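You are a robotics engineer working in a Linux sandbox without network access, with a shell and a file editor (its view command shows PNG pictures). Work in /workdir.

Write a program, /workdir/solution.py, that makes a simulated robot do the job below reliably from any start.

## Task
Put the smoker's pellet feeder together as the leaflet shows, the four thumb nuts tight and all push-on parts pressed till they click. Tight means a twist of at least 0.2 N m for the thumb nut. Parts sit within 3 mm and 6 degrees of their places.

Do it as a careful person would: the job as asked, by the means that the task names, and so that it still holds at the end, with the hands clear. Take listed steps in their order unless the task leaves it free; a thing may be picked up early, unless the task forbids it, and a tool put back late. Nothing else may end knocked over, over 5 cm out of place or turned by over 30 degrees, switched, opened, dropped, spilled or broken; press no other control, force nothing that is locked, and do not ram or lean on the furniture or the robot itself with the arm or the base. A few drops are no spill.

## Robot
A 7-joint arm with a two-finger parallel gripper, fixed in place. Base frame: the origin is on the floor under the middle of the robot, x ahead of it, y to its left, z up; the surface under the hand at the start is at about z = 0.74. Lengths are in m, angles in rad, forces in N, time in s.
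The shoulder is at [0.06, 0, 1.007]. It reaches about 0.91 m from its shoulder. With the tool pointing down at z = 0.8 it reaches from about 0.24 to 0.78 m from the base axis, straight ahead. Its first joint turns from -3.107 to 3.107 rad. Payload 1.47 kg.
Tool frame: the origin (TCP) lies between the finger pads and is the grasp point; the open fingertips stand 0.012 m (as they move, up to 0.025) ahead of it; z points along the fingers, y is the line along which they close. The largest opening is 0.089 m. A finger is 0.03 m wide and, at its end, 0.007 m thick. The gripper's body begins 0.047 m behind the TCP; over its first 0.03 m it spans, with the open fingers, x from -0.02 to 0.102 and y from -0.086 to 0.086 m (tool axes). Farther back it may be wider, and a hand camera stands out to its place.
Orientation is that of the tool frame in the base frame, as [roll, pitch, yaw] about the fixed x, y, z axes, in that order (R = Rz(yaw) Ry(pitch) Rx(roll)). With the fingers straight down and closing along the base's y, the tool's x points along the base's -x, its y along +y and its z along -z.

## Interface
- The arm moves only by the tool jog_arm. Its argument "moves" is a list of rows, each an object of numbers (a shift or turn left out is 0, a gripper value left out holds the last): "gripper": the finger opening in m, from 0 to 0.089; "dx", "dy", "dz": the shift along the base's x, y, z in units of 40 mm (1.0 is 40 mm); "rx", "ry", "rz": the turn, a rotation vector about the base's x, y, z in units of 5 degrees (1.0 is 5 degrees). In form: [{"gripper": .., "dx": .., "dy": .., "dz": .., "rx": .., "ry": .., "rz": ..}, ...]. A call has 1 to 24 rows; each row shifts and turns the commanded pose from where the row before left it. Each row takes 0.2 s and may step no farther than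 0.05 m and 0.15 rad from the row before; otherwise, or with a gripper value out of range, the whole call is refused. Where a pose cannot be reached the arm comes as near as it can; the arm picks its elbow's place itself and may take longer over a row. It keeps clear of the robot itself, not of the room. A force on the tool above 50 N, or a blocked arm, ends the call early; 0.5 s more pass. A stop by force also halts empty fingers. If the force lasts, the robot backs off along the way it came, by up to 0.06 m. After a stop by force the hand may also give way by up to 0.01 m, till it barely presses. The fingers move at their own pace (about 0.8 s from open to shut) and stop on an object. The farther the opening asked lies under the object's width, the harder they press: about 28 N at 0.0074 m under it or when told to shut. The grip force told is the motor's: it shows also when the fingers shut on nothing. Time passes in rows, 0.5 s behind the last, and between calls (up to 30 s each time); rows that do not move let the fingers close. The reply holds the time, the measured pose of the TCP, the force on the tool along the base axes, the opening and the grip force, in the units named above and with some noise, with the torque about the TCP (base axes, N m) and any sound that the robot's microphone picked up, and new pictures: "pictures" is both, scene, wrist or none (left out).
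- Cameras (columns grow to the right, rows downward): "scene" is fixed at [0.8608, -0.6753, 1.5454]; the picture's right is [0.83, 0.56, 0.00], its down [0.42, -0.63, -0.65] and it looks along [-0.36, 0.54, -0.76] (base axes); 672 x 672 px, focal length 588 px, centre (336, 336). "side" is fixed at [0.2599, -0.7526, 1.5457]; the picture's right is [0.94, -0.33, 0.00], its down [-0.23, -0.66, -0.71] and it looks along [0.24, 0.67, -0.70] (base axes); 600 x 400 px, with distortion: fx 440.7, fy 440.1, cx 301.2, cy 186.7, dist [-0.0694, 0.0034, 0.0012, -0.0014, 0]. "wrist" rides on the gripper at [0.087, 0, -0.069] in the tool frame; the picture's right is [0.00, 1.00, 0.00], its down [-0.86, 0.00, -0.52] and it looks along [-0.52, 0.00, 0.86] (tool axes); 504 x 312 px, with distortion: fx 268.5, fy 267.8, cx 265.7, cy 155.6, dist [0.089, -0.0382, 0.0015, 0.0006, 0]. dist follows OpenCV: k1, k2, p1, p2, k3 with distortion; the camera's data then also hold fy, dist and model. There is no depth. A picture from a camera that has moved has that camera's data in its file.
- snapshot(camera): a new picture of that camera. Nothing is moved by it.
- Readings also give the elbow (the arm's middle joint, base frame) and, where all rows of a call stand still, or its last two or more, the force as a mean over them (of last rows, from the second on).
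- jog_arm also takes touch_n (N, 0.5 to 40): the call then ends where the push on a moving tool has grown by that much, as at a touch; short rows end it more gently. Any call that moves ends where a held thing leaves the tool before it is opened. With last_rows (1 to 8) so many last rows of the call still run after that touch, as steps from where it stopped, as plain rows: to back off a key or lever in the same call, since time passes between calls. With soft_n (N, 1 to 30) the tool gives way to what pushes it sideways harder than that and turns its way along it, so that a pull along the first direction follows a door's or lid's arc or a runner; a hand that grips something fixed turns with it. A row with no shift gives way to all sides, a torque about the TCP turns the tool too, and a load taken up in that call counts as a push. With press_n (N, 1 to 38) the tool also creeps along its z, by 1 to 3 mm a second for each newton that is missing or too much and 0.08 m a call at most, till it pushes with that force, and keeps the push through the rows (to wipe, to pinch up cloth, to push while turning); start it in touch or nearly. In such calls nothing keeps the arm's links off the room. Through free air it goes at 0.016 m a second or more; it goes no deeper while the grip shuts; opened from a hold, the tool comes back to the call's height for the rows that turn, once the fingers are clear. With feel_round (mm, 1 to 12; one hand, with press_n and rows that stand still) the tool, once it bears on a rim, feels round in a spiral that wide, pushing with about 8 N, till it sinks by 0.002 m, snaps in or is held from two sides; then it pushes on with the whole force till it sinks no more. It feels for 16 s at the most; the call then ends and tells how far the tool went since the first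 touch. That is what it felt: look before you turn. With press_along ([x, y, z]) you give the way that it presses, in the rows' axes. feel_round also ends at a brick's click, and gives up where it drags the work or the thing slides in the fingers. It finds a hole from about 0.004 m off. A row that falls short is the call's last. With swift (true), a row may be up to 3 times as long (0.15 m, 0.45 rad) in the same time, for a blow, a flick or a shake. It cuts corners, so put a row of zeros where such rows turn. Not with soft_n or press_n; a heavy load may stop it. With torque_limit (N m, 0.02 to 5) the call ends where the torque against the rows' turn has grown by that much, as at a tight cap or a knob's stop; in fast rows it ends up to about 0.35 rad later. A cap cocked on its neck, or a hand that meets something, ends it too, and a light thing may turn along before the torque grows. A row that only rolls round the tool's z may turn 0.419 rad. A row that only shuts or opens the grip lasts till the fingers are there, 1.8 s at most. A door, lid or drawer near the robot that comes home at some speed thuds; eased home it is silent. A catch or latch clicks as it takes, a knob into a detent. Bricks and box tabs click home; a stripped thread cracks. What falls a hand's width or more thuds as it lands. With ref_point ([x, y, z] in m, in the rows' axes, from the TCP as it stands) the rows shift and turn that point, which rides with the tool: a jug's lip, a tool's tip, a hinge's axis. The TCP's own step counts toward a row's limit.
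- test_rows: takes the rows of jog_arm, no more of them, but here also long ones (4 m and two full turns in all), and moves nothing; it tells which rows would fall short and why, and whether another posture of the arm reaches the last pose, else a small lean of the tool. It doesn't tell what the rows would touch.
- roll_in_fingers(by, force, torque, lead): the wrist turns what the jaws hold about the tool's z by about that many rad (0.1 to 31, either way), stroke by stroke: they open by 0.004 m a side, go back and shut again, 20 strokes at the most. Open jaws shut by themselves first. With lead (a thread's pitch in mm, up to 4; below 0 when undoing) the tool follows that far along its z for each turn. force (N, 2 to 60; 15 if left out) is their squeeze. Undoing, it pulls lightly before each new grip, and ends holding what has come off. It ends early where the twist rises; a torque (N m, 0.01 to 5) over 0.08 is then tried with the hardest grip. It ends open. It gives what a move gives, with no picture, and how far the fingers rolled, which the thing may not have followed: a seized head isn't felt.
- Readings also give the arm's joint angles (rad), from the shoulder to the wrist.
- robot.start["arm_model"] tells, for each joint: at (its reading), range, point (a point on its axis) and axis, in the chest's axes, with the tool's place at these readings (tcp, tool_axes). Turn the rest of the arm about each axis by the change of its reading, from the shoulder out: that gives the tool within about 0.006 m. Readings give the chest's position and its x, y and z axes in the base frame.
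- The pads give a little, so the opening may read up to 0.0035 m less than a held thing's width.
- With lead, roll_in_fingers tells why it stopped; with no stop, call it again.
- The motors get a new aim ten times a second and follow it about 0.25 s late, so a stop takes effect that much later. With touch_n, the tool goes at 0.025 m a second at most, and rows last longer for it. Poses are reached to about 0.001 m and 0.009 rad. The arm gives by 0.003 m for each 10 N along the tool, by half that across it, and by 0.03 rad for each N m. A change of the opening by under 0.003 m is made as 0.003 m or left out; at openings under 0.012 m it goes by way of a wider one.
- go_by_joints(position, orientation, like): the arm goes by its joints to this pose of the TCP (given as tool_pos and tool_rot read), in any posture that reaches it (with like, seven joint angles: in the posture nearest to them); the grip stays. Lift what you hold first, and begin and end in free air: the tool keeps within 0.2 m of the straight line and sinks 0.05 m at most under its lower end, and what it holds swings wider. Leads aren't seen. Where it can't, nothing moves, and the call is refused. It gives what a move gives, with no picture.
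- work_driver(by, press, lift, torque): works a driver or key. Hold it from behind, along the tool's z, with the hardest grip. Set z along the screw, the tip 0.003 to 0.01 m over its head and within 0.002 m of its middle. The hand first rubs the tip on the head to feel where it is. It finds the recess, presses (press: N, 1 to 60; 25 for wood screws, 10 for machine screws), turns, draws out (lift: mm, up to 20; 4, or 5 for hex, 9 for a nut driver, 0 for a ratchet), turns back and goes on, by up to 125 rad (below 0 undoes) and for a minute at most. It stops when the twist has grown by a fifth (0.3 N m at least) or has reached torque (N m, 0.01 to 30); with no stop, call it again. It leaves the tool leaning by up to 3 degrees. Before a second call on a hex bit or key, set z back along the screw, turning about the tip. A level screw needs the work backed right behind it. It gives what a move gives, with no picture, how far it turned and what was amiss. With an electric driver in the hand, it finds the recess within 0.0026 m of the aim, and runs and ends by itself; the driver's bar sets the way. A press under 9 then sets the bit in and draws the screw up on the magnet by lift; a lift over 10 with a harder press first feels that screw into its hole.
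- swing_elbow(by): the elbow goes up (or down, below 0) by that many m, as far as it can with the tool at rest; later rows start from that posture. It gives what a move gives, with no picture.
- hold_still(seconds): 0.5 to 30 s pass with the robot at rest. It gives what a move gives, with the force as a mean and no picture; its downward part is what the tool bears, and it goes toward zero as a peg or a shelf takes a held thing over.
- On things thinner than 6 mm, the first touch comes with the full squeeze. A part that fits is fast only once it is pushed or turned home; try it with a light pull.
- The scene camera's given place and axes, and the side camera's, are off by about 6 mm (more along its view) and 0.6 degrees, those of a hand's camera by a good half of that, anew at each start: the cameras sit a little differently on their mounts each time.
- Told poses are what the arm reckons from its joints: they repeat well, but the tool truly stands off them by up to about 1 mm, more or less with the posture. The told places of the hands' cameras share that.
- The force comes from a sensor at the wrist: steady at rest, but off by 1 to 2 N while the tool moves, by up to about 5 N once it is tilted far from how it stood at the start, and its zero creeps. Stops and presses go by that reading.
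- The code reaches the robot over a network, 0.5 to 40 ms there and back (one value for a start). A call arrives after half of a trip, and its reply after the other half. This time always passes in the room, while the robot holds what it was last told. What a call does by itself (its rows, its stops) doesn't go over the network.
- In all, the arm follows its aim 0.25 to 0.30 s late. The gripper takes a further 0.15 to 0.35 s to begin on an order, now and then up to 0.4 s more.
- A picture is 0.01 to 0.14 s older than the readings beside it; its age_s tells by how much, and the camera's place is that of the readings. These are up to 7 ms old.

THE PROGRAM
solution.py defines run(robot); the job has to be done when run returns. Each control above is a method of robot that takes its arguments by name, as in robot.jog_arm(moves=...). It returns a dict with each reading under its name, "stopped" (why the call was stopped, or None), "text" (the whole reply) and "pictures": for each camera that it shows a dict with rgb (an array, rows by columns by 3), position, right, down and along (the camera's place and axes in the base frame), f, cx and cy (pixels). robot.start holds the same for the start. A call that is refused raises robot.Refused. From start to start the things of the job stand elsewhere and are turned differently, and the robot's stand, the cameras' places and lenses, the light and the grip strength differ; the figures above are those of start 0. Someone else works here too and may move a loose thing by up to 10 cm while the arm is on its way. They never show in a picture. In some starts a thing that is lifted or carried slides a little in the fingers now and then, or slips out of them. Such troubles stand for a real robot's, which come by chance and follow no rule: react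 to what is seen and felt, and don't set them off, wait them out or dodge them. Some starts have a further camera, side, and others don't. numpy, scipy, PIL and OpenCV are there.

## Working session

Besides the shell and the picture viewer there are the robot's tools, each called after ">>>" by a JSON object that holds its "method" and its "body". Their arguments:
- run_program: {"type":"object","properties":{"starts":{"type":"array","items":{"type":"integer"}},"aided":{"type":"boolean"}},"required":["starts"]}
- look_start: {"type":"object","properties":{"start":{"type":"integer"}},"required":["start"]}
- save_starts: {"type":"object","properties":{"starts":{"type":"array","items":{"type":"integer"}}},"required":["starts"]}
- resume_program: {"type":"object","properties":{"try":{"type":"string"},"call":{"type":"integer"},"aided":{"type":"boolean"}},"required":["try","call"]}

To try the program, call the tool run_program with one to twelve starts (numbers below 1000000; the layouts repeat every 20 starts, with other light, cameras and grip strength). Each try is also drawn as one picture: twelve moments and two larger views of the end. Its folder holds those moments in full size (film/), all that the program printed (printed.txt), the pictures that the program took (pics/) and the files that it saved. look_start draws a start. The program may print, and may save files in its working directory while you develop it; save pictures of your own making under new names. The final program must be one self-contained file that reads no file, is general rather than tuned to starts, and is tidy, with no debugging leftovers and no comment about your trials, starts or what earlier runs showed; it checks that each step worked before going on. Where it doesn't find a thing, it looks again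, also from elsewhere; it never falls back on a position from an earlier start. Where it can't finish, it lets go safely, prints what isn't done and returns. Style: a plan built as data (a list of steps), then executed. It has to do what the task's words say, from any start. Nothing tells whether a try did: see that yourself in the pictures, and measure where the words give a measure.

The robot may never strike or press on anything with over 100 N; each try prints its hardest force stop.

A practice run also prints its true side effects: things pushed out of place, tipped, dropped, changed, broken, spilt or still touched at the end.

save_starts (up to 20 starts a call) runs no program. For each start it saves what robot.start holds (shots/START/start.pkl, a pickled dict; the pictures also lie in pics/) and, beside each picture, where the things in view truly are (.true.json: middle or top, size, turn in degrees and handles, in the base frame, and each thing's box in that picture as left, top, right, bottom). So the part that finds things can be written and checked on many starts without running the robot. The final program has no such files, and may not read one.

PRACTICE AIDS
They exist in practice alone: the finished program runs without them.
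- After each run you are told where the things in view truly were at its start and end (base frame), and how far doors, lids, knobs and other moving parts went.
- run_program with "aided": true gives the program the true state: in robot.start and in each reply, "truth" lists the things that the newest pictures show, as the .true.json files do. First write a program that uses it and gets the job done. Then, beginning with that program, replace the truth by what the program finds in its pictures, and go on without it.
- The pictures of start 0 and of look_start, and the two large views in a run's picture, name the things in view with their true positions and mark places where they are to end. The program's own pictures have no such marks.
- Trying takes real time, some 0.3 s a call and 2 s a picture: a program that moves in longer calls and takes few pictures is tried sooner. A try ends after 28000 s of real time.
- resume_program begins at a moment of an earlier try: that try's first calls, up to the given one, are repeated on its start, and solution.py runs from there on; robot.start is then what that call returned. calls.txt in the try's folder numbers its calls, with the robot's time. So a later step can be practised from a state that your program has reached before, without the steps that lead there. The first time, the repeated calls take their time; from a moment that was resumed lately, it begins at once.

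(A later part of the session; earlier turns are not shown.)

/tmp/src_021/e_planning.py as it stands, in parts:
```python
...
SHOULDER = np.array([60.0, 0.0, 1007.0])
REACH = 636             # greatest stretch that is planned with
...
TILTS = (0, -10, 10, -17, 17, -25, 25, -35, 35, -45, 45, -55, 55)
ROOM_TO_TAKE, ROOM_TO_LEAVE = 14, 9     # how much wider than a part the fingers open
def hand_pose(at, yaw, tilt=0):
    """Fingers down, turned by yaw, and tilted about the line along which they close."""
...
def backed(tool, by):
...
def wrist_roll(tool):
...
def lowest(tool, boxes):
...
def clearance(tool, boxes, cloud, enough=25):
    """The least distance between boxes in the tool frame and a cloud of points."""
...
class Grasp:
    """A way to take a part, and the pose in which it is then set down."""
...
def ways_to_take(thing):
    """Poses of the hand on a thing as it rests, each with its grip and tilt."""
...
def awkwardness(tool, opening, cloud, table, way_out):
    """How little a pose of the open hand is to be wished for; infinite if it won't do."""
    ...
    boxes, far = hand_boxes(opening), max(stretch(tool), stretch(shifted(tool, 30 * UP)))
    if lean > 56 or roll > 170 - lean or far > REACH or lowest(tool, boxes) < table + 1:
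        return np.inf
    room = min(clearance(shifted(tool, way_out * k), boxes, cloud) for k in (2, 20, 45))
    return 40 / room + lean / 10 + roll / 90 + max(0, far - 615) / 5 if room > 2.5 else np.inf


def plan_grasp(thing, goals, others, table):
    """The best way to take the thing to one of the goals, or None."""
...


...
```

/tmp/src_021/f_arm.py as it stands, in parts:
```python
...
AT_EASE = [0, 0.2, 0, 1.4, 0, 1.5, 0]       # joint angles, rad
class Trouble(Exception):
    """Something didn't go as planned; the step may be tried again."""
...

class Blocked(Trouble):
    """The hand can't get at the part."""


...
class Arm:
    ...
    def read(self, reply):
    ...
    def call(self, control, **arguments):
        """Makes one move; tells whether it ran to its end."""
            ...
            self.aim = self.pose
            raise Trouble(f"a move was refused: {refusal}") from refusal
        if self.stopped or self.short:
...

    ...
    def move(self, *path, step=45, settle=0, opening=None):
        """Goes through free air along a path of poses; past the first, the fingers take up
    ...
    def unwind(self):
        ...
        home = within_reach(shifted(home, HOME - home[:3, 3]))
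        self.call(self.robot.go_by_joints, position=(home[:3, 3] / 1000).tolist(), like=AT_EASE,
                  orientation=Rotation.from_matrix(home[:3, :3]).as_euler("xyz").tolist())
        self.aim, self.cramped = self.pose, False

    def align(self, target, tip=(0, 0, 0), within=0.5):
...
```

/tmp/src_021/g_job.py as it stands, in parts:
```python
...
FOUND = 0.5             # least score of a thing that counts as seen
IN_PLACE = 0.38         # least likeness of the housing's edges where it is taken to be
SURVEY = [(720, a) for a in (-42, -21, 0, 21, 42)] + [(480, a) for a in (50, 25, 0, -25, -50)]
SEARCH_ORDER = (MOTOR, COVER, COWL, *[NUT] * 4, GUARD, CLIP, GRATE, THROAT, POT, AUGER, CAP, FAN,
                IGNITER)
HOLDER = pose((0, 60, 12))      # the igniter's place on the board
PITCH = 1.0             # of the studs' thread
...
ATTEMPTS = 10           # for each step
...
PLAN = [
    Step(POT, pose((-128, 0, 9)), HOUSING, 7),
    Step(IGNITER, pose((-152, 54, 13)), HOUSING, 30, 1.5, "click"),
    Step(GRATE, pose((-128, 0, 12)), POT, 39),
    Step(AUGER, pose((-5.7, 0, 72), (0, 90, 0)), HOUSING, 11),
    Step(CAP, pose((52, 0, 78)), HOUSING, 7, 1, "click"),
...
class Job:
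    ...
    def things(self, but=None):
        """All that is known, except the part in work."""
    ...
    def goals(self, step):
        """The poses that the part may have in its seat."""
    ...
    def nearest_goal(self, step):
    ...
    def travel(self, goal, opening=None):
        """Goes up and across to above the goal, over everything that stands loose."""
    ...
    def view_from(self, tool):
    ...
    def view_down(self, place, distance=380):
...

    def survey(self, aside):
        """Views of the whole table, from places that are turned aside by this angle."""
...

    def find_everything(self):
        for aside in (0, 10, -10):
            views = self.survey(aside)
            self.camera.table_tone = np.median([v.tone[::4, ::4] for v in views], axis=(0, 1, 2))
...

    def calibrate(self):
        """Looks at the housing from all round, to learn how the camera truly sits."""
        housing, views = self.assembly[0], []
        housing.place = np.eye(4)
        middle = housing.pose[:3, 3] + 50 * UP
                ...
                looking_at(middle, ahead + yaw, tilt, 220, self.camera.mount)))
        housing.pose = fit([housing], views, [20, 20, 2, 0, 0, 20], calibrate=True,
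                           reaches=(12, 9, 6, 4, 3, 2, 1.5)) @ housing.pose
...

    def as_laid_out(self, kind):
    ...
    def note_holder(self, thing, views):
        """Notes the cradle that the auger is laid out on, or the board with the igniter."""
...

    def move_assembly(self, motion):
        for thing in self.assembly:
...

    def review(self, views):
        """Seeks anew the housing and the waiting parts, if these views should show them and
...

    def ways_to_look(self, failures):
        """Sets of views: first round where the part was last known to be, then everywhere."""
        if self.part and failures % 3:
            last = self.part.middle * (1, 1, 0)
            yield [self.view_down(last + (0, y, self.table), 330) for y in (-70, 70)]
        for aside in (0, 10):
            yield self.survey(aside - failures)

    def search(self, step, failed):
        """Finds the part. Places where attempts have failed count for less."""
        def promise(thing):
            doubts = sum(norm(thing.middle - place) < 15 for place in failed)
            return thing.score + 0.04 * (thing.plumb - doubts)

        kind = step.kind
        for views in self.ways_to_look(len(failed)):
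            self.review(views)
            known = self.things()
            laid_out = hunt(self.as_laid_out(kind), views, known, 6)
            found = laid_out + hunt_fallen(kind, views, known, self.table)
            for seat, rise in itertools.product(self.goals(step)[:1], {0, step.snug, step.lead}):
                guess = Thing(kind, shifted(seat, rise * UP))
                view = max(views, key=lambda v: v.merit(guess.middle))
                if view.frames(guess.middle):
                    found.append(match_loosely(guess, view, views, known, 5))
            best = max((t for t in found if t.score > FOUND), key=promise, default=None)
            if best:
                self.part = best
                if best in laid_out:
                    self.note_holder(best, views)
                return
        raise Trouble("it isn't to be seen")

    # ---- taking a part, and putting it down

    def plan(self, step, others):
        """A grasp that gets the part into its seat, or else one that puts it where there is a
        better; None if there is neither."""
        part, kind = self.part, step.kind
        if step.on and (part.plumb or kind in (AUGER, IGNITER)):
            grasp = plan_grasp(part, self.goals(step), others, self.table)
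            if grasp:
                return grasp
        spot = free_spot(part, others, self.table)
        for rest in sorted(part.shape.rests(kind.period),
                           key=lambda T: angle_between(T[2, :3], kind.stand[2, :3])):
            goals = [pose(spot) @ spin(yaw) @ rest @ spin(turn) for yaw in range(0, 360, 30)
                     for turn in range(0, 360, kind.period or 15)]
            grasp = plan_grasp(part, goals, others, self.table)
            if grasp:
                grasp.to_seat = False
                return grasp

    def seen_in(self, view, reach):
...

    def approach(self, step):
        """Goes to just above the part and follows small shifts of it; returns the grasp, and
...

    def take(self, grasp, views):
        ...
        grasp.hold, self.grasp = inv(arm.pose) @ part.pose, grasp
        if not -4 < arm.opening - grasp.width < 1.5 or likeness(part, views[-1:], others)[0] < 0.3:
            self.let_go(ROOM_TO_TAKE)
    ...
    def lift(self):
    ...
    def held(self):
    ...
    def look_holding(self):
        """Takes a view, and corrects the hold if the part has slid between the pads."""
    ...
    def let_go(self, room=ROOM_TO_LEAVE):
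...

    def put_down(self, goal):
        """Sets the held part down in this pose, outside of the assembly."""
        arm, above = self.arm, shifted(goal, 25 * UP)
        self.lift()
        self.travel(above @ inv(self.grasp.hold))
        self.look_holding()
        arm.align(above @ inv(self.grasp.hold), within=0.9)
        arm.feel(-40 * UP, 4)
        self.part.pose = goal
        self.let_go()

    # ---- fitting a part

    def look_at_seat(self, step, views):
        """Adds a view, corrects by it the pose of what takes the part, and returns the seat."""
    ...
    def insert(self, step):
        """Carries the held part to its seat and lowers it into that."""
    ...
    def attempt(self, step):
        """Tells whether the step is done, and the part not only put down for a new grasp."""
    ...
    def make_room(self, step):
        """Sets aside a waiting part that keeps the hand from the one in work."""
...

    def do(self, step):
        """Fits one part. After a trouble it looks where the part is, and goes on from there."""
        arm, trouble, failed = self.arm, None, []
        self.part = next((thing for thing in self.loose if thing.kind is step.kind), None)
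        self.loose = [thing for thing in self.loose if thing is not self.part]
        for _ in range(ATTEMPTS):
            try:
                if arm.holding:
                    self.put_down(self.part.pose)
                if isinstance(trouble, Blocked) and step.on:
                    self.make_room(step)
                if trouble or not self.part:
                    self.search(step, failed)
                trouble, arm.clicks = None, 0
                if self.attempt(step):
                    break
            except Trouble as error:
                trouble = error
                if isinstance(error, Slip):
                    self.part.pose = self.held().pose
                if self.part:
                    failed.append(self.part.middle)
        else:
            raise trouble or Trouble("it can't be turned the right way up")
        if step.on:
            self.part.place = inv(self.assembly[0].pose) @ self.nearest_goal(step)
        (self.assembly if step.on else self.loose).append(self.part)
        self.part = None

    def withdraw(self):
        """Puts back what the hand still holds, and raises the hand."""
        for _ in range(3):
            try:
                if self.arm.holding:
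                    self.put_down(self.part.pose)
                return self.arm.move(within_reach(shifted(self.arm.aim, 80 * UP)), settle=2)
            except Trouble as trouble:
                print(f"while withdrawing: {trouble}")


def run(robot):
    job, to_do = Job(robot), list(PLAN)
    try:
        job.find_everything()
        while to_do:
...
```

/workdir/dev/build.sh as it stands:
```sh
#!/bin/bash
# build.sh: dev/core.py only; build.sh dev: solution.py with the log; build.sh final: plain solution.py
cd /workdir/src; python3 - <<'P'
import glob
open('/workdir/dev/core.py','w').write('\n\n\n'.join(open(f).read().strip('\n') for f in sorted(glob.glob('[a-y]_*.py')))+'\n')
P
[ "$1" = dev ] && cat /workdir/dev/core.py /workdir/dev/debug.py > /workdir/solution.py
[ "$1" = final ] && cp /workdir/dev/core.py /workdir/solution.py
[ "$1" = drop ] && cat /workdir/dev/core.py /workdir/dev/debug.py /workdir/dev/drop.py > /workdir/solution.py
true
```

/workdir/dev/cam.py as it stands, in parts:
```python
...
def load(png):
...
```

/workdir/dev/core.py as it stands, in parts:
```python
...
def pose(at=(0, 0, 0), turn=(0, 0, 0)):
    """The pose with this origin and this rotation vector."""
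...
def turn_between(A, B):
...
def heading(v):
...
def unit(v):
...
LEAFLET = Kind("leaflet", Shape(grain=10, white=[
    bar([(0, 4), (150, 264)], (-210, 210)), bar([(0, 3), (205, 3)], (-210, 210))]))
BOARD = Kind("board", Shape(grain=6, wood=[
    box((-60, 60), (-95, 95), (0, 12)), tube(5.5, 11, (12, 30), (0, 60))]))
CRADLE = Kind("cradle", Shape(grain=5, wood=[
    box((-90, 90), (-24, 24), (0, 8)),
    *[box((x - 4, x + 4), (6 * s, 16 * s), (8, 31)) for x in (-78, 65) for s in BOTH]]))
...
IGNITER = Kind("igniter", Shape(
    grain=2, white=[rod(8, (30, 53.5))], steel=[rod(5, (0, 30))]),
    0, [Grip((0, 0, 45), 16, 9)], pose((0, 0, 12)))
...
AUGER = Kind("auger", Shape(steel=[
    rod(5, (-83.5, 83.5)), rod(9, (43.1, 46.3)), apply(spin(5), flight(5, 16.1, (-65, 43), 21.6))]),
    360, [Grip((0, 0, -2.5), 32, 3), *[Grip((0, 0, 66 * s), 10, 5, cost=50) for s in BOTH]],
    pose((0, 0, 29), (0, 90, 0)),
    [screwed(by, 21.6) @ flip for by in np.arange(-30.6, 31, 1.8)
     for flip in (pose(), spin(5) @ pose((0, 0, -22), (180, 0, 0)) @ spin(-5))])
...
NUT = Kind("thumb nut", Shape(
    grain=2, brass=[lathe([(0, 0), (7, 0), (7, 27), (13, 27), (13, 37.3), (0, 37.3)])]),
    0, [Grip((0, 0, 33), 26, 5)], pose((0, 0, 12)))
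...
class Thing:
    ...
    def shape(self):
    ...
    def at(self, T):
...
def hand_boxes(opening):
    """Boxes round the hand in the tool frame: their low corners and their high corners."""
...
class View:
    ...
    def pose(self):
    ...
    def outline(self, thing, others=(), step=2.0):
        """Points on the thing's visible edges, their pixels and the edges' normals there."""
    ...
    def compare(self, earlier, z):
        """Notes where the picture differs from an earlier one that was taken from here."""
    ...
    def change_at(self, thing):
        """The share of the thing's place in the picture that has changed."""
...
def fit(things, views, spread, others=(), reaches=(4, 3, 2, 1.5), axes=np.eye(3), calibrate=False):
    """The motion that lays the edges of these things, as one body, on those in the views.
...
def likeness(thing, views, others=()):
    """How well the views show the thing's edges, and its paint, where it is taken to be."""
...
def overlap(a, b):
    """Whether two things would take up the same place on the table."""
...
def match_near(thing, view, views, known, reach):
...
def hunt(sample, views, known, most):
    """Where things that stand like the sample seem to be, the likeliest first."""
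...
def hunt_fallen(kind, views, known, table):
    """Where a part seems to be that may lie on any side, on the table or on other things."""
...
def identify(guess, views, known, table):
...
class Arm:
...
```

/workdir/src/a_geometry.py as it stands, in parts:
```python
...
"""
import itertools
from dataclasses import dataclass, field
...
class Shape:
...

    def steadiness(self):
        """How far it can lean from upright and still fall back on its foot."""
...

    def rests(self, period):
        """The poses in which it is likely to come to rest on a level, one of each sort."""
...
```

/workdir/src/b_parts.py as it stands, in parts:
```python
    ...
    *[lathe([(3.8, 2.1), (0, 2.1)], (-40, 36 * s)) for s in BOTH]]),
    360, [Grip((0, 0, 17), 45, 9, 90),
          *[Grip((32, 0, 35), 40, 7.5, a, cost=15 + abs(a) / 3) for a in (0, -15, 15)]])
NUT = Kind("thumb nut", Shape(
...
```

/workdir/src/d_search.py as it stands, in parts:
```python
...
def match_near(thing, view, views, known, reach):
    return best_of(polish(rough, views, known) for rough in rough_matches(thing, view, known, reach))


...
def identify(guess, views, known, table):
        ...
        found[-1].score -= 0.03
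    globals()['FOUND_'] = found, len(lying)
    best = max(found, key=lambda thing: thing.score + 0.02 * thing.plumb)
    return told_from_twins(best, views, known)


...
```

```bash
cd /workdir; cat > dev/t19.py <<'E'
import pickle,numpy as np
R=pickle.load(open('/tmp/rank0.pkl','rb'))+pickle.load(open('/tmp/rank1.pkl','rb'))
for s,name,v,F in sorted(R,key=lambda r:(r[1],int(r[0]))):
    out=[]
    for al in (0,0.1,0.2):
        nm=max(f[1] for f in F)
        G=[f for f in F if f[4]>-4] or F
        b=max(G,key=lambda f:(f[0]+0.02*(f[2]<4))*(f[1]/nm)**al)
        out.append('%.2f n%3d t%3.0f h%4.0f z%3.0f %s'%(b[0],b[1],b[2],b[3],b[4],'L' if b[5] else ' '))
    print('%2s %-8s %3d'%(s,name.split()[-1],v),' | '.join(o if k==0 or o!=out[k-1] else '=' for k,o in enumerate(out)))
E
dev/r t19.py
```

```text
 0 auger     60 0.63 n1588 t 90 h-106 z 13   | = | =
 8 auger     38 0.60 n1627 t 90 h -91 z 13   | = | =
 9 auger    104 0.75 n1674 t 90 h -92 z 68 L | = | =
16 auger     38 0.60 n1564 t 90 h-124 z  0 L | = | =
 0 cap      162 0.80 n352 t  0 h   0 z  0 L | = | =
 2 cap      258 0.88 n140 t180 h 145 z  9 L | 0.88 n153 t 90 h 146 z  9 L | =
 3 cap      206 0.83 n316 t  0 h   0 z  0 L | = | =
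 9 cap      118 0.77 n383 t  0 h   0 z  0 L | = | =
 0 grate     46 0.71 n1324 t  0 h   0 z  0 L | = | =
 1 grate     33 0.71 n1179 t  0 h   0 z  0 L | = | =
 9 grate     39 0.66 n988 t112 h  29 z  0 L | = | =
14 grate    103 0.73 n1368 t  0 h   0 z  0 L | = | =
 3 clip     272 0.74 n407 t118 h   7 z  0 L | = | =
 8 clip     216 0.70 n480 t121 h-172 z -1   | = | =
 9 clip     230 0.74 n364 t  0 h   0 z  0 L | = | =
 1 cowl     205 0.78 n1690 t  0 h   0 z  0 L | = | =
16 cowl     255 0.76 n892 t 91 h-165 z -2   | = | =
 9 guard    262 0.79 n946 t124 h -57 z  0 L | = | =
16 guard    305 0.83 n1281 t  0 h   0 z  0 L | 0.83 n1282 t  0 h   0 z  0 L | =
 0 pot       20 0.80 n525 t180 h  -3 z  0 L | 0.78 n968 t  0 h   0 z  0 L | =
 3 pot       20 0.78 n1006 t  0 h   0 z  0 L | = | =
 5 pot       20 0.59 n967 t  0 h   0 z  0 L | = | =
13 pot       20 0.62 n481 t180 h   5 z  0 L | = | =
26 pot       20 0.61 n466 t180 h   2 z  0 L | = | 0.61 n467 t180 h  13 z  0 L
 1 motor    144 0.61 n2101 t 82 h -91 z -0   | = | =
 5 motor    118 0.61 n1998 t 88 h -88 z  0 L | = | =
16 motor    184 0.76 n1952 t  0 h   0 z  0 L | = | =
26 motor     84 0.58 n1723 t 87 h -89 z  1   | = | =
 0 igniter   33 0.75 n262 t 90 h  89 z  0 L | = | =
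 2 igniter   26 0.73 n160 t 90 h  94 z 55 L | = | =
 5 igniter   63 0.82 n274 t 90 h 150 z  9 L | = | =
 9 igniter   26 0.76 n271 t 90 h -94 z  0 L | = | =
14 igniter   26 0.61 n133 t 28 h  57 z  3   | = | =
 0 nut      187 0.77 n302 t 78 h  -0 z  0 L | = | =
 1 nut       87 0.69 n180 t149 h  88 z 80   | = | =
 1 nut      168 0.81 n277 t  0 h   0 z  0 L | = | =
 1 nut       74 0.82 n273 t  0 h   0 z  0 L | = | =
 3 nut      225 0.87 n191 t  0 h   0 z  9 L | = | =
 8 nut      151 0.68 n282 t 77 h-138 z 11   | = | =
 8 nut      199 0.75 n269 t 78 h  54 z  0 L | = | =
 8 nut      177 0.68 n359 t 78 h 100 z  0 L | = | =
16 nut      197 0.75 n274 t 51 h-107 z -0   | = | =
14 cover    128 0.75 n2171 t  5 h   2 z  1   | = | =
27 cover     91 0.77 n831 t156 h -47 z -1   | = | =
```

```bash
cd /workdir/src; python3 - <<'P'
import re
def sub(f,a,b,n=1):
    s=open(f).read(); assert s.count(a)>=1,(f,a); open(f,'w').write(s.replace(a,b,n))
# ---- identify
sub('d_search.py','''    globals()['FOUND_'] = found, len(lying)
    best = max(found, key=lambda thing: thing.score + 0.02 * thing.plumb)
    return told_from_twins(best, views, known)
''','''
    def merit(thing):       # a pose that accounts for more edges is the better borne out
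        edges = sum(len(view.outline(thing, known)[0]) for view in views)
        return (thing.score + 0.02 * thing.plumb) * edges ** 0.1 * (thing.foot > table - 4)

    return told_from_twins(max(found, key=merit), views, known)
''')
sub('d_search.py','''    return best_of(polish(rough, views, known) for rough in rough_matches(thing, view, known, reach))
''','''    return best_of(polish(t, views, known) for t in rough_matches(thing, view, known, reach))
''')
# ---- planning
sub('e_planning.py','''    if lean > 56 or roll > 170 - lean or far > REACH or lowest(tool, boxes) < table + 1:
        return np.inf
    room = min(clearance(shifted(tool, way_out * k), boxes, cloud) for k in (2, 20, 45))
    return 40 / room + lean / 10 + roll / 90 + max(0, far - 615) / 5 if room > 2.5 else np.inf
''','''    near = norm(backed(tool, 247)[:3, 3] - SHOULDER)
    if (lean > 56 or roll > 170 - lean or far > REACH or near < 200
            or lowest(tool, boxes) < table + 1):
        return np.inf
    room = min(clearance(shifted(tool, way_out * k), boxes, cloud) for k in (2, 20, 45))
    strain = lean / 10 + roll / 90 + max(0, far - 615, (300 - near) / 2) / 5
    return 40 / room + strain if room > 2.5 else np.inf
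''')
s=open('e_planning.py').read()
s=s[:s.index('def plan_grasp')]+'''def plan_grasp(thing, others, table, ways_to_leave, to_seat):
    """The best way to take the thing and to leave it in one of these ways, or None."""
    cloud, own = cloud_of(others), cloud_of([thing])
    here = cloud[norm(cloud - thing.middle, axis=1) < 250]
    best, leaving = Grasp(0, None, None, np.inf), {}
    for tool, grip, tilt in ways_to_take(thing):
        cost, opening = grip.cost + 4 * bool(tilt) + abs(tilt) / 3, grip.width + ROOM_TO_TAKE
        if cost + 3 > best.cost or clearance(tool, hand_boxes(opening), own) < 0.5:
            continue
        cost += awkwardness(tool, opening, here, table, -tool[:3, 2])
        hold = inv(tool) @ thing.pose
        for goal, drawback in ways_to_leave(hold, grip) if cost < best.cost else ():
            end = goal @ inv(hold)
            key = tuple(np.round(end, 2).flat)
            if key not in leaving and cost + drawback < best.cost:
                there = cloud[np.abs(cloud[:, 1] - goal[1, 3]) < 250]
                leaving[key] = awkwardness(end, grip.width + ROOM_TO_LEAVE, there, table, UP)
            total = cost + drawback + abs(wrist_roll(end) - wrist_roll(tool)) / 90
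            if total + leaving.get(key, np.inf) < best.cost:
                best = Grasp(grip.width, hold, goal, total + leaving[key], to_seat)
    return best if best.width else None


def plan_fitting(thing, goals, others, table):
    """The best way to take the thing to one of the goals, or None."""
    return plan_grasp(thing, others, table, lambda *_: ((goal, 0) for goal in goals), True)


def plan_turning(thing, others, table):
    """The best way to bring the thing to a free spot, as nearly upright as may be, or None."""
    spot = free_spot(thing, others, table)
    rests = [(thing.at(rest).lean, thing.shape.steadiness() / 2 if lean_of(rest) < 1 else 6)
             for rest in thing.kind.rests]

    def ways_to_leave(hold, grip):
        lever = norm(grip.at - thing.shape.middle) * (not thing.plumb)
        for tilt, (lean, leeway) in itertools.product(TILTS, rests):
            tool = hand_pose(spot, 0, tilt)
            left = thing.at(tool @ hold)
            hand = min(lowest(tool, hand_boxes(grip.width + more)) for more in (0, ROOM_TO_LEAVE))
            fall, askew = max(0, left.foot + 2 - hand), abs(left.lean - lean)
            if askew < leeway and fall < 12:
                goal = shifted(left.pose, (table + fall - left.foot) * UP)
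                for yaw in range(0, 360, 30):
                    yield turned(goal, yaw * UP, spot), 2 * lean + askew + 3 * fall + lever

    return plan_grasp(thing, others, table, ways_to_leave, False)


def free_spot(thing, others, table):
    """A place on the table, near the thing and easy to reach, with room all round."""
    cloud = cloud_of(others)[::5, :2]

    def drawback(spot):
        room = norm(cloud - spot[:2], axis=1).min() - thing.shape.radius
        return norm(spot - thing.middle) + 20 * max(0, 110 - room)

    spots = (apply(spin(angle), (far, 0, table)) for far in range(400, 661, 20)
             for angle in range(-48, 49, 3))
    return min((spot for spot in spots if spot[0] > 330), key=drawback)
'''
open('e_planning.py','w').write(s)
# ---- arm
sub('f_arm.py','''        self.call(self.robot.go_by_joints, position=(home[:3, 3] / 1000).tolist(), like=AT_EASE,
                  orientation=Rotation.from_matrix(home[:3, :3]).as_euler("xyz").tolist())
        self.aim, self.cramped = self.pose, False
''','''        with contextlib.suppress(Refusal):
            self.call(self.robot.go_by_joints, position=(home[:3, 3] / 1000).tolist(), like=AT_EASE,
                      orientation=Rotation.from_matrix(home[:3, :3]).as_euler("xyz").tolist())
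        self.aim, self.cramped = self.pose, False
''')
sub('f_arm.py','raise Trouble(f"a move was refused','raise Refusal(f"a move was refused')
sub('f_arm.py','''class Blocked(Trouble):''','''class Refusal(Trouble):
    """The robot won't make a move."""


class Blocked(Trouble):''')
sub('a_geometry.py','import itertools','import contextlib\nimport itertools')
P
grep -n "Refus\|refus" /workdir/runs/021_start{13,5}/log.txt | cut -c1-400 | head; cd /workdir; grep -n -B12 -m1 "refused" runs/021_start13/log.txt | cut -c1-220;  grep -n -B8 -m1 "refused" runs/021_start5/log.txt | cut -c1-220
```

```text
/workdir/runs/021_start13/log.txt:142:TROUBLE a move was refused: it found no way there; nothing moved
/workdir/runs/021_start13/log.txt:148:TROUBLE a move was refused: it found no way there; nothing moved
/workdir/runs/021_start13/log.txt:154:TROUBLE a move was refused: it found no way there; nothing moved
/workdir/runs/021_start13/log.txt:160:TROUBLE a move was refused: it found no way there; nothing moved
/workdir/runs/021_start13/log.txt:166:TROUBLE a move was refused: it found no way there; nothing moved
/workdir/runs/021_start13/log.txt:172:TROUBLE a move was refused: it found no way there; nothing moved
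/workdir/runs/021_start13/log.txt:178:TROUBLE a move was refused: it found no way there; nothing moved
/workdir/runs/021_start13/log.txt:184:TROUBLE a move was refused: it found no way there; nothing moved
/workdir/runs/021_start13/log.txt:185:TROUBLE GAVE UP a move was refused: it found no way there; nothing moved
/workdir/runs/021_start13/log.txt:186:SAY fire pot: a move was refused: it found no way there; nothing moved
130-   feel [ 23.1   17.06 -20.01] 5
131-   #80 215.4 [382.2 276.5 783.6] y218.0 l54.9 F [-0.5, -0.2, 0.7] Mz 0.0 w73.6 g0 j2.5,-0.5,-1.9  
132-   #81 216.4 [382.3 276.5 783.7] y218.1 l54.9 F [-0.5, -0.5, 0.7] Mz 0.03 w73.6 g0 j2.5,-0.5,-1.9  
133-   shut
134-   #82 218.2 [382.2 276.6 783.7] y218.0 l54.9 F [-0.4, -0.6, 0.6] Mz 0.04 w59.1 g27 j2.5,-0.5,-1.9  
135-  look 30 call 83 truth [391. 282. 770.] -53.0
136- took fire pot [407.2 295.3 769.4] y126.5 t90.2 s0.73 hold [ 6.19 -0.05 33.76]
137- PUT DOWN [372.15 270.38 740.24] 0.0
138-   feel [ 0.  0. 30.] 13
139-   #84 220.5 [381.9 276.8 814.2] y218.1 l55.3 F [-0.5, -0.6, -1.6] Mz 0.04 w59.1 g28 j2.2,-0.4,-1.6  
140-   unwind
141-   #85 222.8 [ 381.9  276.9 1100.1] y218.2 l55.3 F [-0.7, -0.6, -1.9] Mz 0.02 w59.1 g28 j1.2,-0.8,-0.5  
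142:TROUBLE a move was refused: it found no way there; nothing moved
175-   #108 239.6 [258.3 284.3 793.1] y233.8 l55.5 F [0.0, -0.1, -2.3] Mz -0.03 w58.8 g28 j2.2,-0.6,-1.5  
176-   feel [ -0.  -0. -40.] 4
177-   #109 242.8 [258.4 284.6 770.6] y233.8 l55.5 F [-0.2, -0.2, 0.0] Mz -0.04 w58.8 g28 j2.4,-0.5,-1.8 S14 touch was asked; the commanded pose now lies on the row's line, as 
178-   open 69
179-   #110 244.0 [258.4 284.6 770.6] y233.8 l55.5 F [-0.1, -0.2, 0.0] Mz -0.03 w68.4 g0 j2.4,-0.5,-1.8  
180-   #111 245.3 [238.1 257.5 794.1] y233.8 l55.4 F [-0.1, 0.1, -0.3] Mz -0.04 w68.4 g0 j1.9,-0.6,-1.4  {'out of reach, approached as far as the arm can': "row 4 (row 4: the arm would meet the robot's body; short by 0.0
181-   unwind
182-   #112 246.4 [238.6 258.2 837.5] y233.8 l55.4 F [-0.1, 0.0, -0.2] Mz -0.04 w68.4 g0 j1.6,-0.8,-1.1  {'out of reach, approached as far as the arm can': "row 2 (row 2: the arm would meet the robot's body; short by 0.0
183:TROUBLE a move was refused: it found no way there; nothing moved
```

```bash
cd /workdir/src; python3 - <<'P'
def sub(f,a,b,n=1):
    s=open(f).read(); assert s.count(a)>=1,(f,a); open(f,'w').write(s.replace(a,b,n))
def between(f,a,b,new):
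    s=open(f).read(); i=s.index(a); j=s.index(b,i); open(f,'w').write(s[:i]+new+s[j:])
g='g_job.py'
sub(g,'''SURVEY = [(720, a) for a in (-42, -21, 0, 21, 42)] + [(480, a) for a in (50, 25, 0, -25, -50)]
''','''# Places on the table to look at, by distance and bearing from the shoulder:
SURVEY = [(720, a) for a in (-42, -21, 0, 21, 42)] + [(480, a) for a in (50, 25, 0, -25, -50)]
NEAR_EDGE = [(290, a) for a in (-45, 0, 45)]
''')
between(g,'    def survey(self, aside):','    def find_everything','''    def survey(self, places, aside):
        """Views of these places, turned aside by this angle."""
        base = pose(SHOULDER * (1, 1, 0))
        return [self.view_down(apply(base @ spin(angle + aside), (far, 0, self.table)))
                for far, angle in places]

    def look_round(self, middle, sides, distance):
        """Close views of a place, each by a yaw from straight ahead and a tilt."""
        ahead = heading(middle - SHOULDER)
        return [self.view_from(looking_at(middle, ahead + yaw, tilt, distance, self.camera.mount))
                for yaw, tilt in sides]

''')
sub(g,'views = self.survey(aside)','views = self.survey(SURVEY, aside)')
between(g,'        housing, views = self.assembly[0], []\n        housing.place','        housing.pose = fit([housing], views, [20','''        housing = self.assembly[0]
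        housing.place = np.eye(4)
        views = self.look_round(housing.pose[:3, 3] + 50 * UP,
                                ((180, -25), (270, 0), (180, 0), (90, 0), (20, 0)), 220)
''')
between(g,'    def ways_to_look','    # ---- taking a part','''    def ways_to_look(self, failures):
        """Sets of views: first round where the part was last known to be, then everywhere."""
        if self.part and failures % 3:
            last = self.part.middle * (1, 1, 0)
            yield [self.view_down(last + (0, y, self.table), 330) for y in (-70, 70)]
        yield self.survey(SURVEY, -failures)
        yield self.survey(SURVEY + NEAR_EDGE, 10 - failures)

    def guesses(self, step, views):
        """Where the part seems to be: standing as laid out, fallen, or at its seat."""
        known = self.things()
        found = hunt(self.as_laid_out(step.kind), views, known, 6)
        found += hunt_fallen(step.kind, views, known, self.table)
        if step.on and self.part:
            seat = self.nearest_goal(step)
            found.append(best_of(
                match_near(self.part.at(shifted(seat, rise * UP)), views[0], views, known, 5)
                for rise in {0, step.snug, step.lead}))
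        return found

    def search(self, step, before, failed):
        """Finds the part. On the assembly it counts only as far as that has changed from the
        view before the step, and it counts for less where attempts have failed."""
        def promise(thing):
            news = after.change_at(thing) - overlap(thing, self.assembly[0])
            doubts = sum(norm(thing.middle - place) < 15 for place in failed)
            return thing.score + 0.15 * news + 0.04 * (thing.plumb - doubts)

        after = self.view_from(before.tool)
        after.compare(before, self.table + 30)
        for views in self.ways_to_look(len(failed)):
            views.insert(0, after)
            self.review(views)
            found = []
            for guess in sorted(self.guesses(step, views), key=promise, reverse=True):
                if len(found) == 3 or promise(guess) < FOUND - 0.1:
                    break
                if all(norm(guess.middle - other.middle) > 20 for other in found):
                    close = self.look_round(guess.middle, ((90, 0), (180, 0), (270, 0)), 230)
                    found.append(identify(guess, close, self.things(), self.table))
                    if promise(found[-1]) > FOUND + 0.15:
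                        break
            best = max(found, key=promise, default=None)
            if best and min(best.score, promise(best)) > FOUND:
                self.part = best
                return self.note_holder(best, views)
        raise Trouble("it isn't to be seen")

''')
between(g,'    def plan(self, step, others):','    def approach','''    def plan(self, step, others):
        """A grasp that gets the part into its seat, or else one that puts it where there is a
        better; None if there is neither."""
        part = self.part
        fits = step.on and (part.plumb or part.kind in (AUGER, IGNITER))
        return (fits and plan_fitting(part, self.goals(step), others, self.table)
                or plan_turning(part, others, self.table))

    def seen_in(self, view, reach):
        """The part as this view shows it, within reach of where it is taken to be."""
        part, others = self.part, self.things()
        near, far = polish(part, [view], others), match_near(part, view, [view], others, reach)
        reversed_ = norm(turn_between(nearest_alike(far, part.pose), part.pose)) > 90
        seen = far if far.score > near.score + (0.1 if reversed_ else 0.03) else near
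        seen.pose = nearest_alike(seen, part.pose)
        return told_from_twins(seen, [view], others)

''')
sub(g,'''        if not -4 < arm.opening - grasp.width < 1.5 or likeness(part, views[-1:], others)[0] < 0.3:''',
'''        if not -4 < arm.opening - grasp.width < 2.5 or likeness(part, views[-1:], others)[0] < 0.25:''')
between(g,'    def put_down','    # ---- fitting a part','''    def put_down(self, goal):
        """Lowers the held part toward this pose outside of the assembly, and lets it go."""
        arm, above = self.arm, shifted(goal, 25 * UP)
        self.lift()
        self.travel(above @ inv(self.grasp.hold))
        self.look_holding()
        tool = above @ inv(self.grasp.hold)
        if not arm.feel((tool - arm.aim)[:3, 3], 5, step=5):
            arm.align(tool, within=0.9)
            arm.feel(-30 * UP, 4)
        self.part.pose = goal
        self.let_go()

''')
between(g,'    def do(self, step):','        if step.on:\n            self.part.place','''    def do(self, step):
        """Fits one part. After a trouble it looks where the part is, and goes on from there."""
        arm, trouble, failed = self.arm, None, []
        before = self.view_down(self.assembly[0].pose[:3, 3] + 50 * UP, 330)
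        self.part = next((thing for thing in self.loose if thing.kind is step.kind), None)
        self.loose = [thing for thing in self.loose if thing is not self.part]
        for _ in range(ATTEMPTS):
            try:
                if arm.holding:
                    self.put_down(self.part.pose)
                if isinstance(trouble, Blocked) and step.on:
                    self.make_room(step)
                if trouble or not self.part:
                    self.search(step, before, failed)
                trouble, arm.clicks = None, 0
                if self.attempt(step):
                    break
                self.look_again()
            except Trouble as error:
                trouble = error
                if isinstance(error, Slip):
                    self.part.pose = self.held().pose
                if self.part:
                    failed.append(self.part.middle)
        else:
            raise trouble or Trouble("it can't be turned the right way up")
''')
P
grep -n "note_holder" -A12 g_job.py | sed -n 1,30p
```

```text
154:                    self.note_holder(thing, views)
155-
156:    def note_holder(self, thing, views):
157-        """Notes the cradle that the auger is laid out on, or the board with the igniter."""
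158-        nuts = [nut.middle for nut in self.loose if nut.kind is NUT]
159-        if thing.kind is AUGER:
160-            holder = Thing(CRADLE, thing.pose @ inv(AUGER.stand))
161-        elif thing.kind is IGNITER and nuts:
162-            yaw = heading(thing.middle - np.mean(nuts, axis=0)) - 90
163-            guess = Thing(BOARD, pose(thing.pose[:3, 3]) @ spin(yaw) @ inv(HOLDER))
164-            holder = polish(guess, views, self.things(), reaches=(12, 9, 6, 4, 3, 2, 1.5))
165-        else:
166-            return
167-        self.fixtures = [t for t in self.fixtures if t.kind is not holder.kind] + [holder]
168-
--
235:                return self.note_holder(best, views)
236-        raise Trouble("it isn't to be seen")
237-
238-    # ---- taking a part, and putting it down
239-
240-    def plan(self, step, others):
241-        """A grasp that gets the part into its seat, or else one that puts it where there is a
242-        better; None if there is neither."""
243-        part = self.part
244-        fits = step.on and (part.plumb or part.kind in (AUGER, IGNITER))
245-        return (fits and plan_fitting(part, self.goals(step), others, self.table)
246-                or plan_turning(part, others, self.table))
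247-
```

```bash
cd /workdir/src; python3 - <<'P'
def sub(f,a,b,n=1):
    s=open(f).read(); assert s.count(a)>=1,(f,a); open(f,'w').write(s.replace(a,b,n))
def between(f,a,b,new):
    s=open(f).read(); i=s.index(a); j=s.index(b,i); open(f,'w').write(s[:i]+new+s[j:])
g='g_job.py'
between(g,'    def note_holder','    def move_assembly','''    def note_holder(self, thing, views):
        """Notes the cradle that the auger is laid out on, or the board with the igniter."""
        nuts = [nut.middle for nut in self.loose if nut.kind is NUT]
        under = thing.pose[:3, 3] - thing.kind.stand[:3, 3]
        if not thing.plumb or abs(under[2] - self.table) > 2.5:
            return
        if thing.kind is AUGER:
            holder = Thing(CRADLE, pose(under) @ spin(heading(thing.pose[:3, 2])))
        elif thing.kind is IGNITER and nuts:
            yaw = heading(thing.middle - np.mean(nuts, axis=0)) - 90
            guess = Thing(BOARD, pose(under) @ spin(yaw) @ pose(-HOLDER))
            holder = polish(guess, views, self.things(), reaches=(12, 9, 6, 4, 3, 2, 1.5))
        else:
            return
        self.fixtures = [t for t in self.fixtures if t.kind is not holder.kind] + [holder]

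''')
sub(g,"HOLDER = pose((0, 60, 12))      # the igniter's place on the board","HOLDER = np.array([0, 60, 0])       # the igniter's place on the board")
sub(g,'if self.part and failures % 3:','if self.part and failures % 4 < 3:')
sub(g,'''                self.part = best
                return self.note_holder(best, views)
''','''                self.part = best
                self.note_holder(best, views)
                return
''')
between(g,'    def do(self, step):','        if step.on:\n            self.part.place','''    def do(self, step):
        """Fits one part. After a trouble it looks where the part is, and goes on from there."""
        arm, before, trouble, failed = self.arm, None, None, []
        self.part = next((thing for thing in self.loose if thing.kind is step.kind), None)
        self.loose = [thing for thing in self.loose if thing is not self.part]
        for count in range(ATTEMPTS):
            try:
                before = before or self.view_down(self.assembly[0].pose[:3, 3] + 50 * UP, 330)
                if arm.holding:
                    self.put_down(self.part.pose)
                if isinstance(trouble, Blocked) and step.on:
                    self.make_room(step)
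                if count or not self.part:
                    self.search(step, before, failed)
                trouble, arm.clicks = None, 0
                if self.attempt(step):
                    break
            except Trouble as error:
                trouble = error
                if isinstance(error, Slip):
                    self.part.pose = self.held().pose
                if self.part:
                    failed.append(self.part.middle)
        else:
            raise trouble or Trouble("it can't be turned the right way up")
''')
between(g,'    def withdraw','def run(robot)','''    def withdraw(self):
        """Puts back what the hand still holds, and raises the hand."""
        arm = self.arm
        with contextlib.suppress(Trouble):
            if arm.holding:
                self.put_down(self.part.pose)
        with contextlib.suppress(Trouble):
            if arm.holding:
                arm.feel((self.table - self.held().foot) * UP, 4, step=5)
                self.let_go()
        with contextlib.suppress(Trouble):
            arm.move(within_reach(shifted(arm.aim, 80 * UP)), settle=2)


''')
P
cd /workdir; dev/build.sh; awk 'length>100{print FILENAME": "FNR}' src/*.py
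cat > dev/t20.py <<'E'
# offline: how many turning steps each resting pose needs till it can be fitted
from t12 import *
s=snap('020_start12',12); j=fakejob(s); j.loose=[]; j.fixtures=[t for t in j.fixtures if t.kind is LEAFLET]
kinds=[k for k in KINDS if len(sys.argv)<2 or k.name.split()[-1] in sys.argv[1:]]
for kind in kinds:
    step=next(p for p in PLAN if p.kind is kind)
    for rest in kind.rests:
        out=[]
        for yaw in (10,130,250):
            j.part=Thing(kind,pose((480,300,j.table))@spin(yaw)@rest); o='%.0f'%j.part.lean; t0=time.time()
            for _ in range(4):
                g=j.plan(step,j.things())
                if not g: o+=' NONE'; break
                if g.to_seat: o+=' seat'; break
                left=j.part.at(g.goal); fall=left.foot-j.table; l=left.lean
                r=min(kind.rests,key=lambda r:abs(left.at(r).lean-l)); tgt=left.at(r).lean
                if l<kind.shape.steadiness()/2 and kind not in (AUGER,): tgt=0
                ax=unit(np.cross(left.pose[:3,2],UP)); left=left.at(turned(left.pose,ax*(l-tgt),left.middle)) if abs(l-tgt)>0.01 and kind is not AUGER else left
                j.part=left.at(shifted(left.pose,(j.table-left.foot)*UP)); o+=' >%.0f(%.0f,f%.0f,w%.0f)'%(tgt,l,fall,g.width)
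            out.append(o+' %.0fs'%(time.time()-t0))
        print('%-8s'%kind.name.split()[-1],' | '.join(out),flush=True)
E
(dev/r t20.py pot igniter grate auger cap cover nut > /tmp/o1 2>&1 &) ; dev/r t20.py motor clip fan cowl throat guard; sleep 20; cat /tmp/o1
```

```text
src/g_job.py: 421
motor    88 >0(8,f0,w43) seat 0s | 88 >0(2,f0,w43) seat 1s | 88 >0(2,f0,w43) seat 1s
motor    70 >0(5,f0,w43) seat 1s | 70 >0(5,f0,w43) seat 1s | 70 >0(5,f0,w43) seat 1s
motor    0 seat 0s | 0 seat 0s | 0 seat 0s
clip     180 >90(90,f7,w22) >0(18,f6,w22) seat 1s | 180 >90(90,f7,w22) >0(18,f6,w22) seat 1s | 180 >90(90,f7,w22) >0(18,f6,w22) seat 1s
clip     0 seat 0s | 0 seat 0s | 0 seat 0s
clip     90 >0(18,f7,w32) seat 1s | 90 >0(20,f3,w32) seat 0s | 90 >0(18,f7,w32) seat 0s
clip     118 >90(91,f0,w32) >0(18,f7,w32) seat 1s | 118 >90(91,f0,w32) >0(20,f3,w32) seat 1s | 118 >90(91,f0,w32) >0(18,f7,w32) seat 1s
clip     90 >0(18,f6,w22) seat 0s | 90 >0(18,f6,w22) seat 1s | 90 >0(20,f3,w22) seat 0s
fan      0 seat 0s | 0 seat 0s | 0 seat 0s
fan      180 >136(135,f0,w45) >136(136,f0,w45) >136(136,f0,w45) >136(136,f0,w45) 2s | 180 >136(135,f0,w45) >136(136,f0,w45) >136(136,f0,w45) >136(136,f0,w45) 2s | 180 >136(135,f0,w45) >136(136,f0,w45) >136(136,f0,w45) >136(136,f0,w45) 1s
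fan      136 >136(136,f0,w45) >136(136,f0,w45) >136(136,f0,w45) >136(136,f0,w45) 1s | 136 >136(136,f0,w45) >136(136,f0,w45) >136(136,f0,w45) >136(136,f0,w45) 1s | 136 >136(136,f0,w45) >136(136,f0,w45) >136(136,f0,w45) >136(136,f0,w45) 1s
cowl     180 >90(90,f0,w56) >0(18,f0,w56) seat 3s | 180 >90(90,f0,w56) >0(18,f0,w56) seat 3s | 180 >90(90,f0,w56) >0(18,f0,w56) seat 3s
cowl     0 seat 0s | 0 seat 0s | 0 seat 0s
cowl     90 >0(25,f0,w56) seat 0s | 90 >0(18,f0,w56) seat 0s | 90 >0(18,f0,w56) seat 0s
cowl     90 >0(20,f0,w56) seat 0s | 90 >0(18,f0,w56) seat 0s | 90 >0(18,f0,w56) seat 0s
throat   180 >180(180,f0,w58) >180(180,f0,w58) >180(180,f0,w58) >180(180,f0,w58) 9s | 180 >180(180,f0,w58) >180(180,f0,w58) >180(180,f0,w58) >180(180,f0,w58) 11s | 180 >180(180,f0,w58) >180(180,f0,w58) >180(180,f0,w58) >180(180,f0,w58) 12s
throat   71 >0(1,f0,w58) seat 1s | 71 >0(1,f0,w58) seat 0s | 71 >0(1,f0,w58) seat 1s
throat   0 seat 0s | 0 seat 0s | 0 seat 0s
guard    0 seat 0s | 0 seat 0s | 0 seat 0s
guard    124 >0(34,f5,w51) seat 1s | 124 >0(34,f4,w51) seat 0s | 124 >0(34,f5,w51) seat 0s
guard    124 >0(34,f5,w51) seat 1s | 124 >0(34,f4,w51) seat 0s | 124 >0(34,f5,w51) seat 1s
pot      0 seat 0s | 0 seat 0s | 0 seat 0s
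pot      180 >90(90,f0,w60) >0(10,f0,w60) seat 3s | 180 >90(90,f0,w60) >0(10,f0,w60) seat 3s | 180 >90(90,f0,w60) >0(10,f0,w60) seat 3s
pot      90 >0(0,f0,w60) seat 1s | 90 >0(0,f0,w60) seat 1s | 90 >0(0,f0,w60) seat 1s
igniter  90 seat 0s | 90 >90(90,f0,w16) >90(90,f0,w16) seat 1s | 90 seat 0s
igniter  180 >180(180,f0,w16) >180(180,f0,w16) >180(180,f0,w16) >180(180,f0,w16) 12s | 180 >180(180,f0,w16) >180(180,f0,w16) >180(180,f0,w16) >180(180,f0,w16) 10s | 180 >180(180,f0,w16) >180(180,f0,w16) >180(180,f0,w16) >180(180,f0,w16) 12s
grate    0 seat 0s | 0 seat 0s | 0 seat 0s
grate    112 >0(12,f0,w12) seat 1s | 112 >0(22,f0,w12) seat 1s | 112 >0(22,f0,w12) seat 1s
auger    0 seat 2s | 0 seat 1s | 0 seat 1s
cap      90 >0(18,f8,w40) seat 0s | 90 >0(18,f8,w40) seat 1s | 90 >0(20,f5,w40) seat 1s
cap      180 >90(90,f3,w18) >0(18,f5,w18) seat 1s | 180 >90(90,f3,w18) >0(18,f5,w18) seat 1s | 180 >90(90,f3,w18) >0(18,f5,w18) seat 1s
cap      0 seat 0s | 0 seat 0s | 0 seat 0s
cap      90 >0(18,f5,w18) seat 1s | 90 >0(20,f1,w18) seat 0s | 90 >0(18,f5,w18) seat 0s
cover    0 seat 0s | 0 seat 0s | 0 seat 0s
cover    171 NONE 0s | 171 NONE 0s | 171 NONE 0s
nut      78 >0(6,f0,w26) seat 1s | 78 >0(6,f0,w26) seat 1s | 78 >0(2,f0,w26) seat 0s
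```

```bash
cd /workdir/src; python3 - <<'P'
def sub(f,a,b,n=1):
    s=open(f).read(); assert s.count(a)>=1,(f,a); open(f,'w').write(s.replace(a,b,n))
def between(f,a,b,new):
    s=open(f).read(); i=s.index(a); j=s.index(b,i); open(f,'w').write(s[:i]+new+s[j:])
between('e_planning.py','def plan_turning','def free_spot','''def toppling(thing):
    """How a thing comes to rest when it is tilted about y and let go: the tilts after which
    that is sure, each with the lean at rest and the angle by which it falls."""
    angles = np.arange(-180, 180)
    ups = np.c_[np.sin(np.radians(angles)), 0 * angles, np.cos(np.radians(angles))]
    heights = ((thing.middle - apply(thing.pose, thing.shape.points)) @ ups.T).max(0)
    for tilt in TILTS:
        height = np.roll(heights, -tilt)
        walls = angles[height > height[abs(angles) <= 6].max()]
        if (walls < 0).any() and (walls > 0).any():
            rests = angles[(angles > walls[walls < 0][-1]) & (angles < walls[walls > 0][0])
                           & (height <= np.minimum(np.roll(height, 1), np.roll(height, -1)))]
            if len(rests):
                yield tilt, *max((thing.at(pose(turn=(0, -tilt - fall, 0)) @ thing.pose).lean,
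                                  abs(fall)) for fall in rests)


def plan_turning(thing, others, table):
    """The best way to bring the thing to a free spot, as nearly upright as may be, or None."""
    spot = free_spot(thing, others, table)

    def ways_to_leave(hold, grip):
        lever = norm(grip.at - thing.shape.middle) * (not thing.plumb)
        for tilt, lean, askew in toppling(thing.at(hand_pose(spot, 0) @ hold)):
            tool = hand_pose(spot, 0, tilt)
            left = thing.at(tool @ hold)
            hand = min(lowest(tool, hand_boxes(grip.width + more)) for more in (0, ROOM_TO_LEAVE))
            drop = max(0, left.foot + 2 - hand)
            if drop < 12:
                goal = shifted(left.pose, (table + drop - left.foot) * UP)
                for yaw in range(0, 360, 30):
                    yield turned(goal, yaw * UP, spot), 2 * lean + askew + 3 * drop + lever

    return plan_grasp(thing, others, table, ways_to_leave, False)


''')
between('a_geometry.py','    def steadiness','    def rests','')
sub('b_parts.py','''    360, [Grip((0, 0, 17), 45, 9, 90),
''','''    360, [Grip((0, 0, 17), 45, 9, 90), *[Grip((52 * s, 0, 18), 45, 6, 90, cost=60) for s in BOTH],
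''')
P
cd /workdir; dev/build.sh; python3 - <<'P'
s=open('/workdir/dev/t20.py').read()
i=s.index("                r=min(kind.rests"); j=s.index("                j.part=left.at(shifted")
s=s[:i]+'''                ax=(g.goal@inv(g.hold))[:3,1]; hh=lambda a: -left.at(turned(left.pose,ax*a,left.middle)).foot; a=0
                while min(hh(a+.5),hh(a-.5))<hh(a): a+=.5 if hh(a+.5)<hh(a-.5) else -.5
                left=left.at(turned(left.pose,ax*a,left.middle)); tgt=left.lean
'''+s[j:]
s=s.replace('(10,130,250)','(10,130)')
open('/workdir/dev/t20.py','w').write(s)
P
(dev/r t20.py pot igniter grate auger cap cover nut > /tmp/o1 2>&1 &) ; dev/r t20.py motor clip fan cowl throat guard; sleep 20; cat /tmp/o1
```

```text
motor    88 >0(8,f0,w43) seat 1s | 88 >0(2,f0,w43) seat 2s
motor    70 >0(0,f0,w43) seat 2s | 70 >0(5,f0,w43) seat 2s
motor    0 seat 0s | 0 seat 0s
clip     180 >90(108,f1,w22) >0(35,f1,w22) seat 2s | 180 >90(108,f1,w22) >0(35,f1,w22) seat 2s
clip     0 seat 0s | 0 seat 0s
clip     90 >0(35,f3,w32) seat 1s | 90 >0(30,f0,w32) seat 1s
clip     118 >0(38,f6,w32) seat 1s | 118 >0(38,f5,w32) seat 0s
clip     90 >0(35,f1,w22) seat 0s | 90 >0(35,f1,w22) seat 1s
fan      0 seat 0s | 0 seat 0s
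fan      180 >140(145,f0,w45) >0(60,f0,w45) seat 4s | 180 >140(145,f0,w45) >0(60,f0,w45) seat 2s
fan      136 >5(56,f0,w45) >0(5,f0,w14) seat 4s | 136 >5(56,f0,w45) >0(5,f0,w14) seat 8s
cowl     180 >90(90,f0,w56) >0(18,f0,w56) seat 10s | 180 >90(90,f0,w56) >0(18,f0,w56) seat 11s
cowl     0 seat 0s | 0 seat 0s
cowl     90 >0(25,f0,w56) seat 1s | 90 >0(18,f0,w56) seat 1s
cowl     90 >0(20,f0,w56) seat 1s | 90 >0(18,f0,w56) seat 1s
throat   180 >70(90,f0,w58) >0(2,f0,w58) seat 8s | 180 >70(90,f0,w58) >0(5,f0,w58) seat 5s
throat   71 >0(1,f0,w58) seat 2s | 71 >0(1,f0,w58) seat 2s
throat   0 seat 0s | 0 seat 0s
guard    0 seat 0s | 0 seat 0s
guard    124 >0(44,f0,w51) seat 1s | 124 >0(44,f0,w51) seat 1s
guard    124 >0(44,f0,w51) seat 1s | 124 >0(44,f0,w51) seat 1s
pot      0 seat 0s | 0 seat 0s
pot      180 >90(90,f0,w60) >0(10,f0,w60) seat 8s | 180 >90(90,f0,w60) >0(10,f0,w60) seat 9s
pot      90 >0(0,f0,w60) seat 1s | 90 >0(0,f0,w60) seat 1s
igniter  90 seat 0s | 90 >90(90,f0,w16) >90(90,f0,w16) seat 2s
igniter  180 >90(125,f0,w16) seat 10s | 180 >90(125,f-0,w16) seat 12s
grate    0 seat 0s | 0 seat 0s
grate    112 >0(12,f0,w12) seat 2s | 112 >0(22,f0,w12) seat 2s
auger    0 seat 2s | 0 seat 1s
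cap      90 >0(35,f5,w40) seat 1s | 90 >0(35,f5,w40) seat 1s
cap      180 >90(100,f0,w18) >0(35,f0,w18) seat 2s | 180 >90(100,f0,w18) >0(35,f0,w18) seat 2s
cap      0 seat 0s | 0 seat 0s
cap      90 >0(35,f0,w18) seat 1s | 90 >0(30,f0,w18) seat 1s
cover    0 seat 0s | 0 seat 0s
cover    171 NONE 0s | 171 NONE 0s
nut      78 >0(2,f0,w26) seat 2s | 78 >0(2,f0,w26) seat 2s
nut      180 >78(100,f0,w26) >0(3,f0,w26) seat 9s | 180 >78(100,f0,w26) >0(7,f0,w26) seat 11s
nut      0 seat 0s | 0 seat 0s
```

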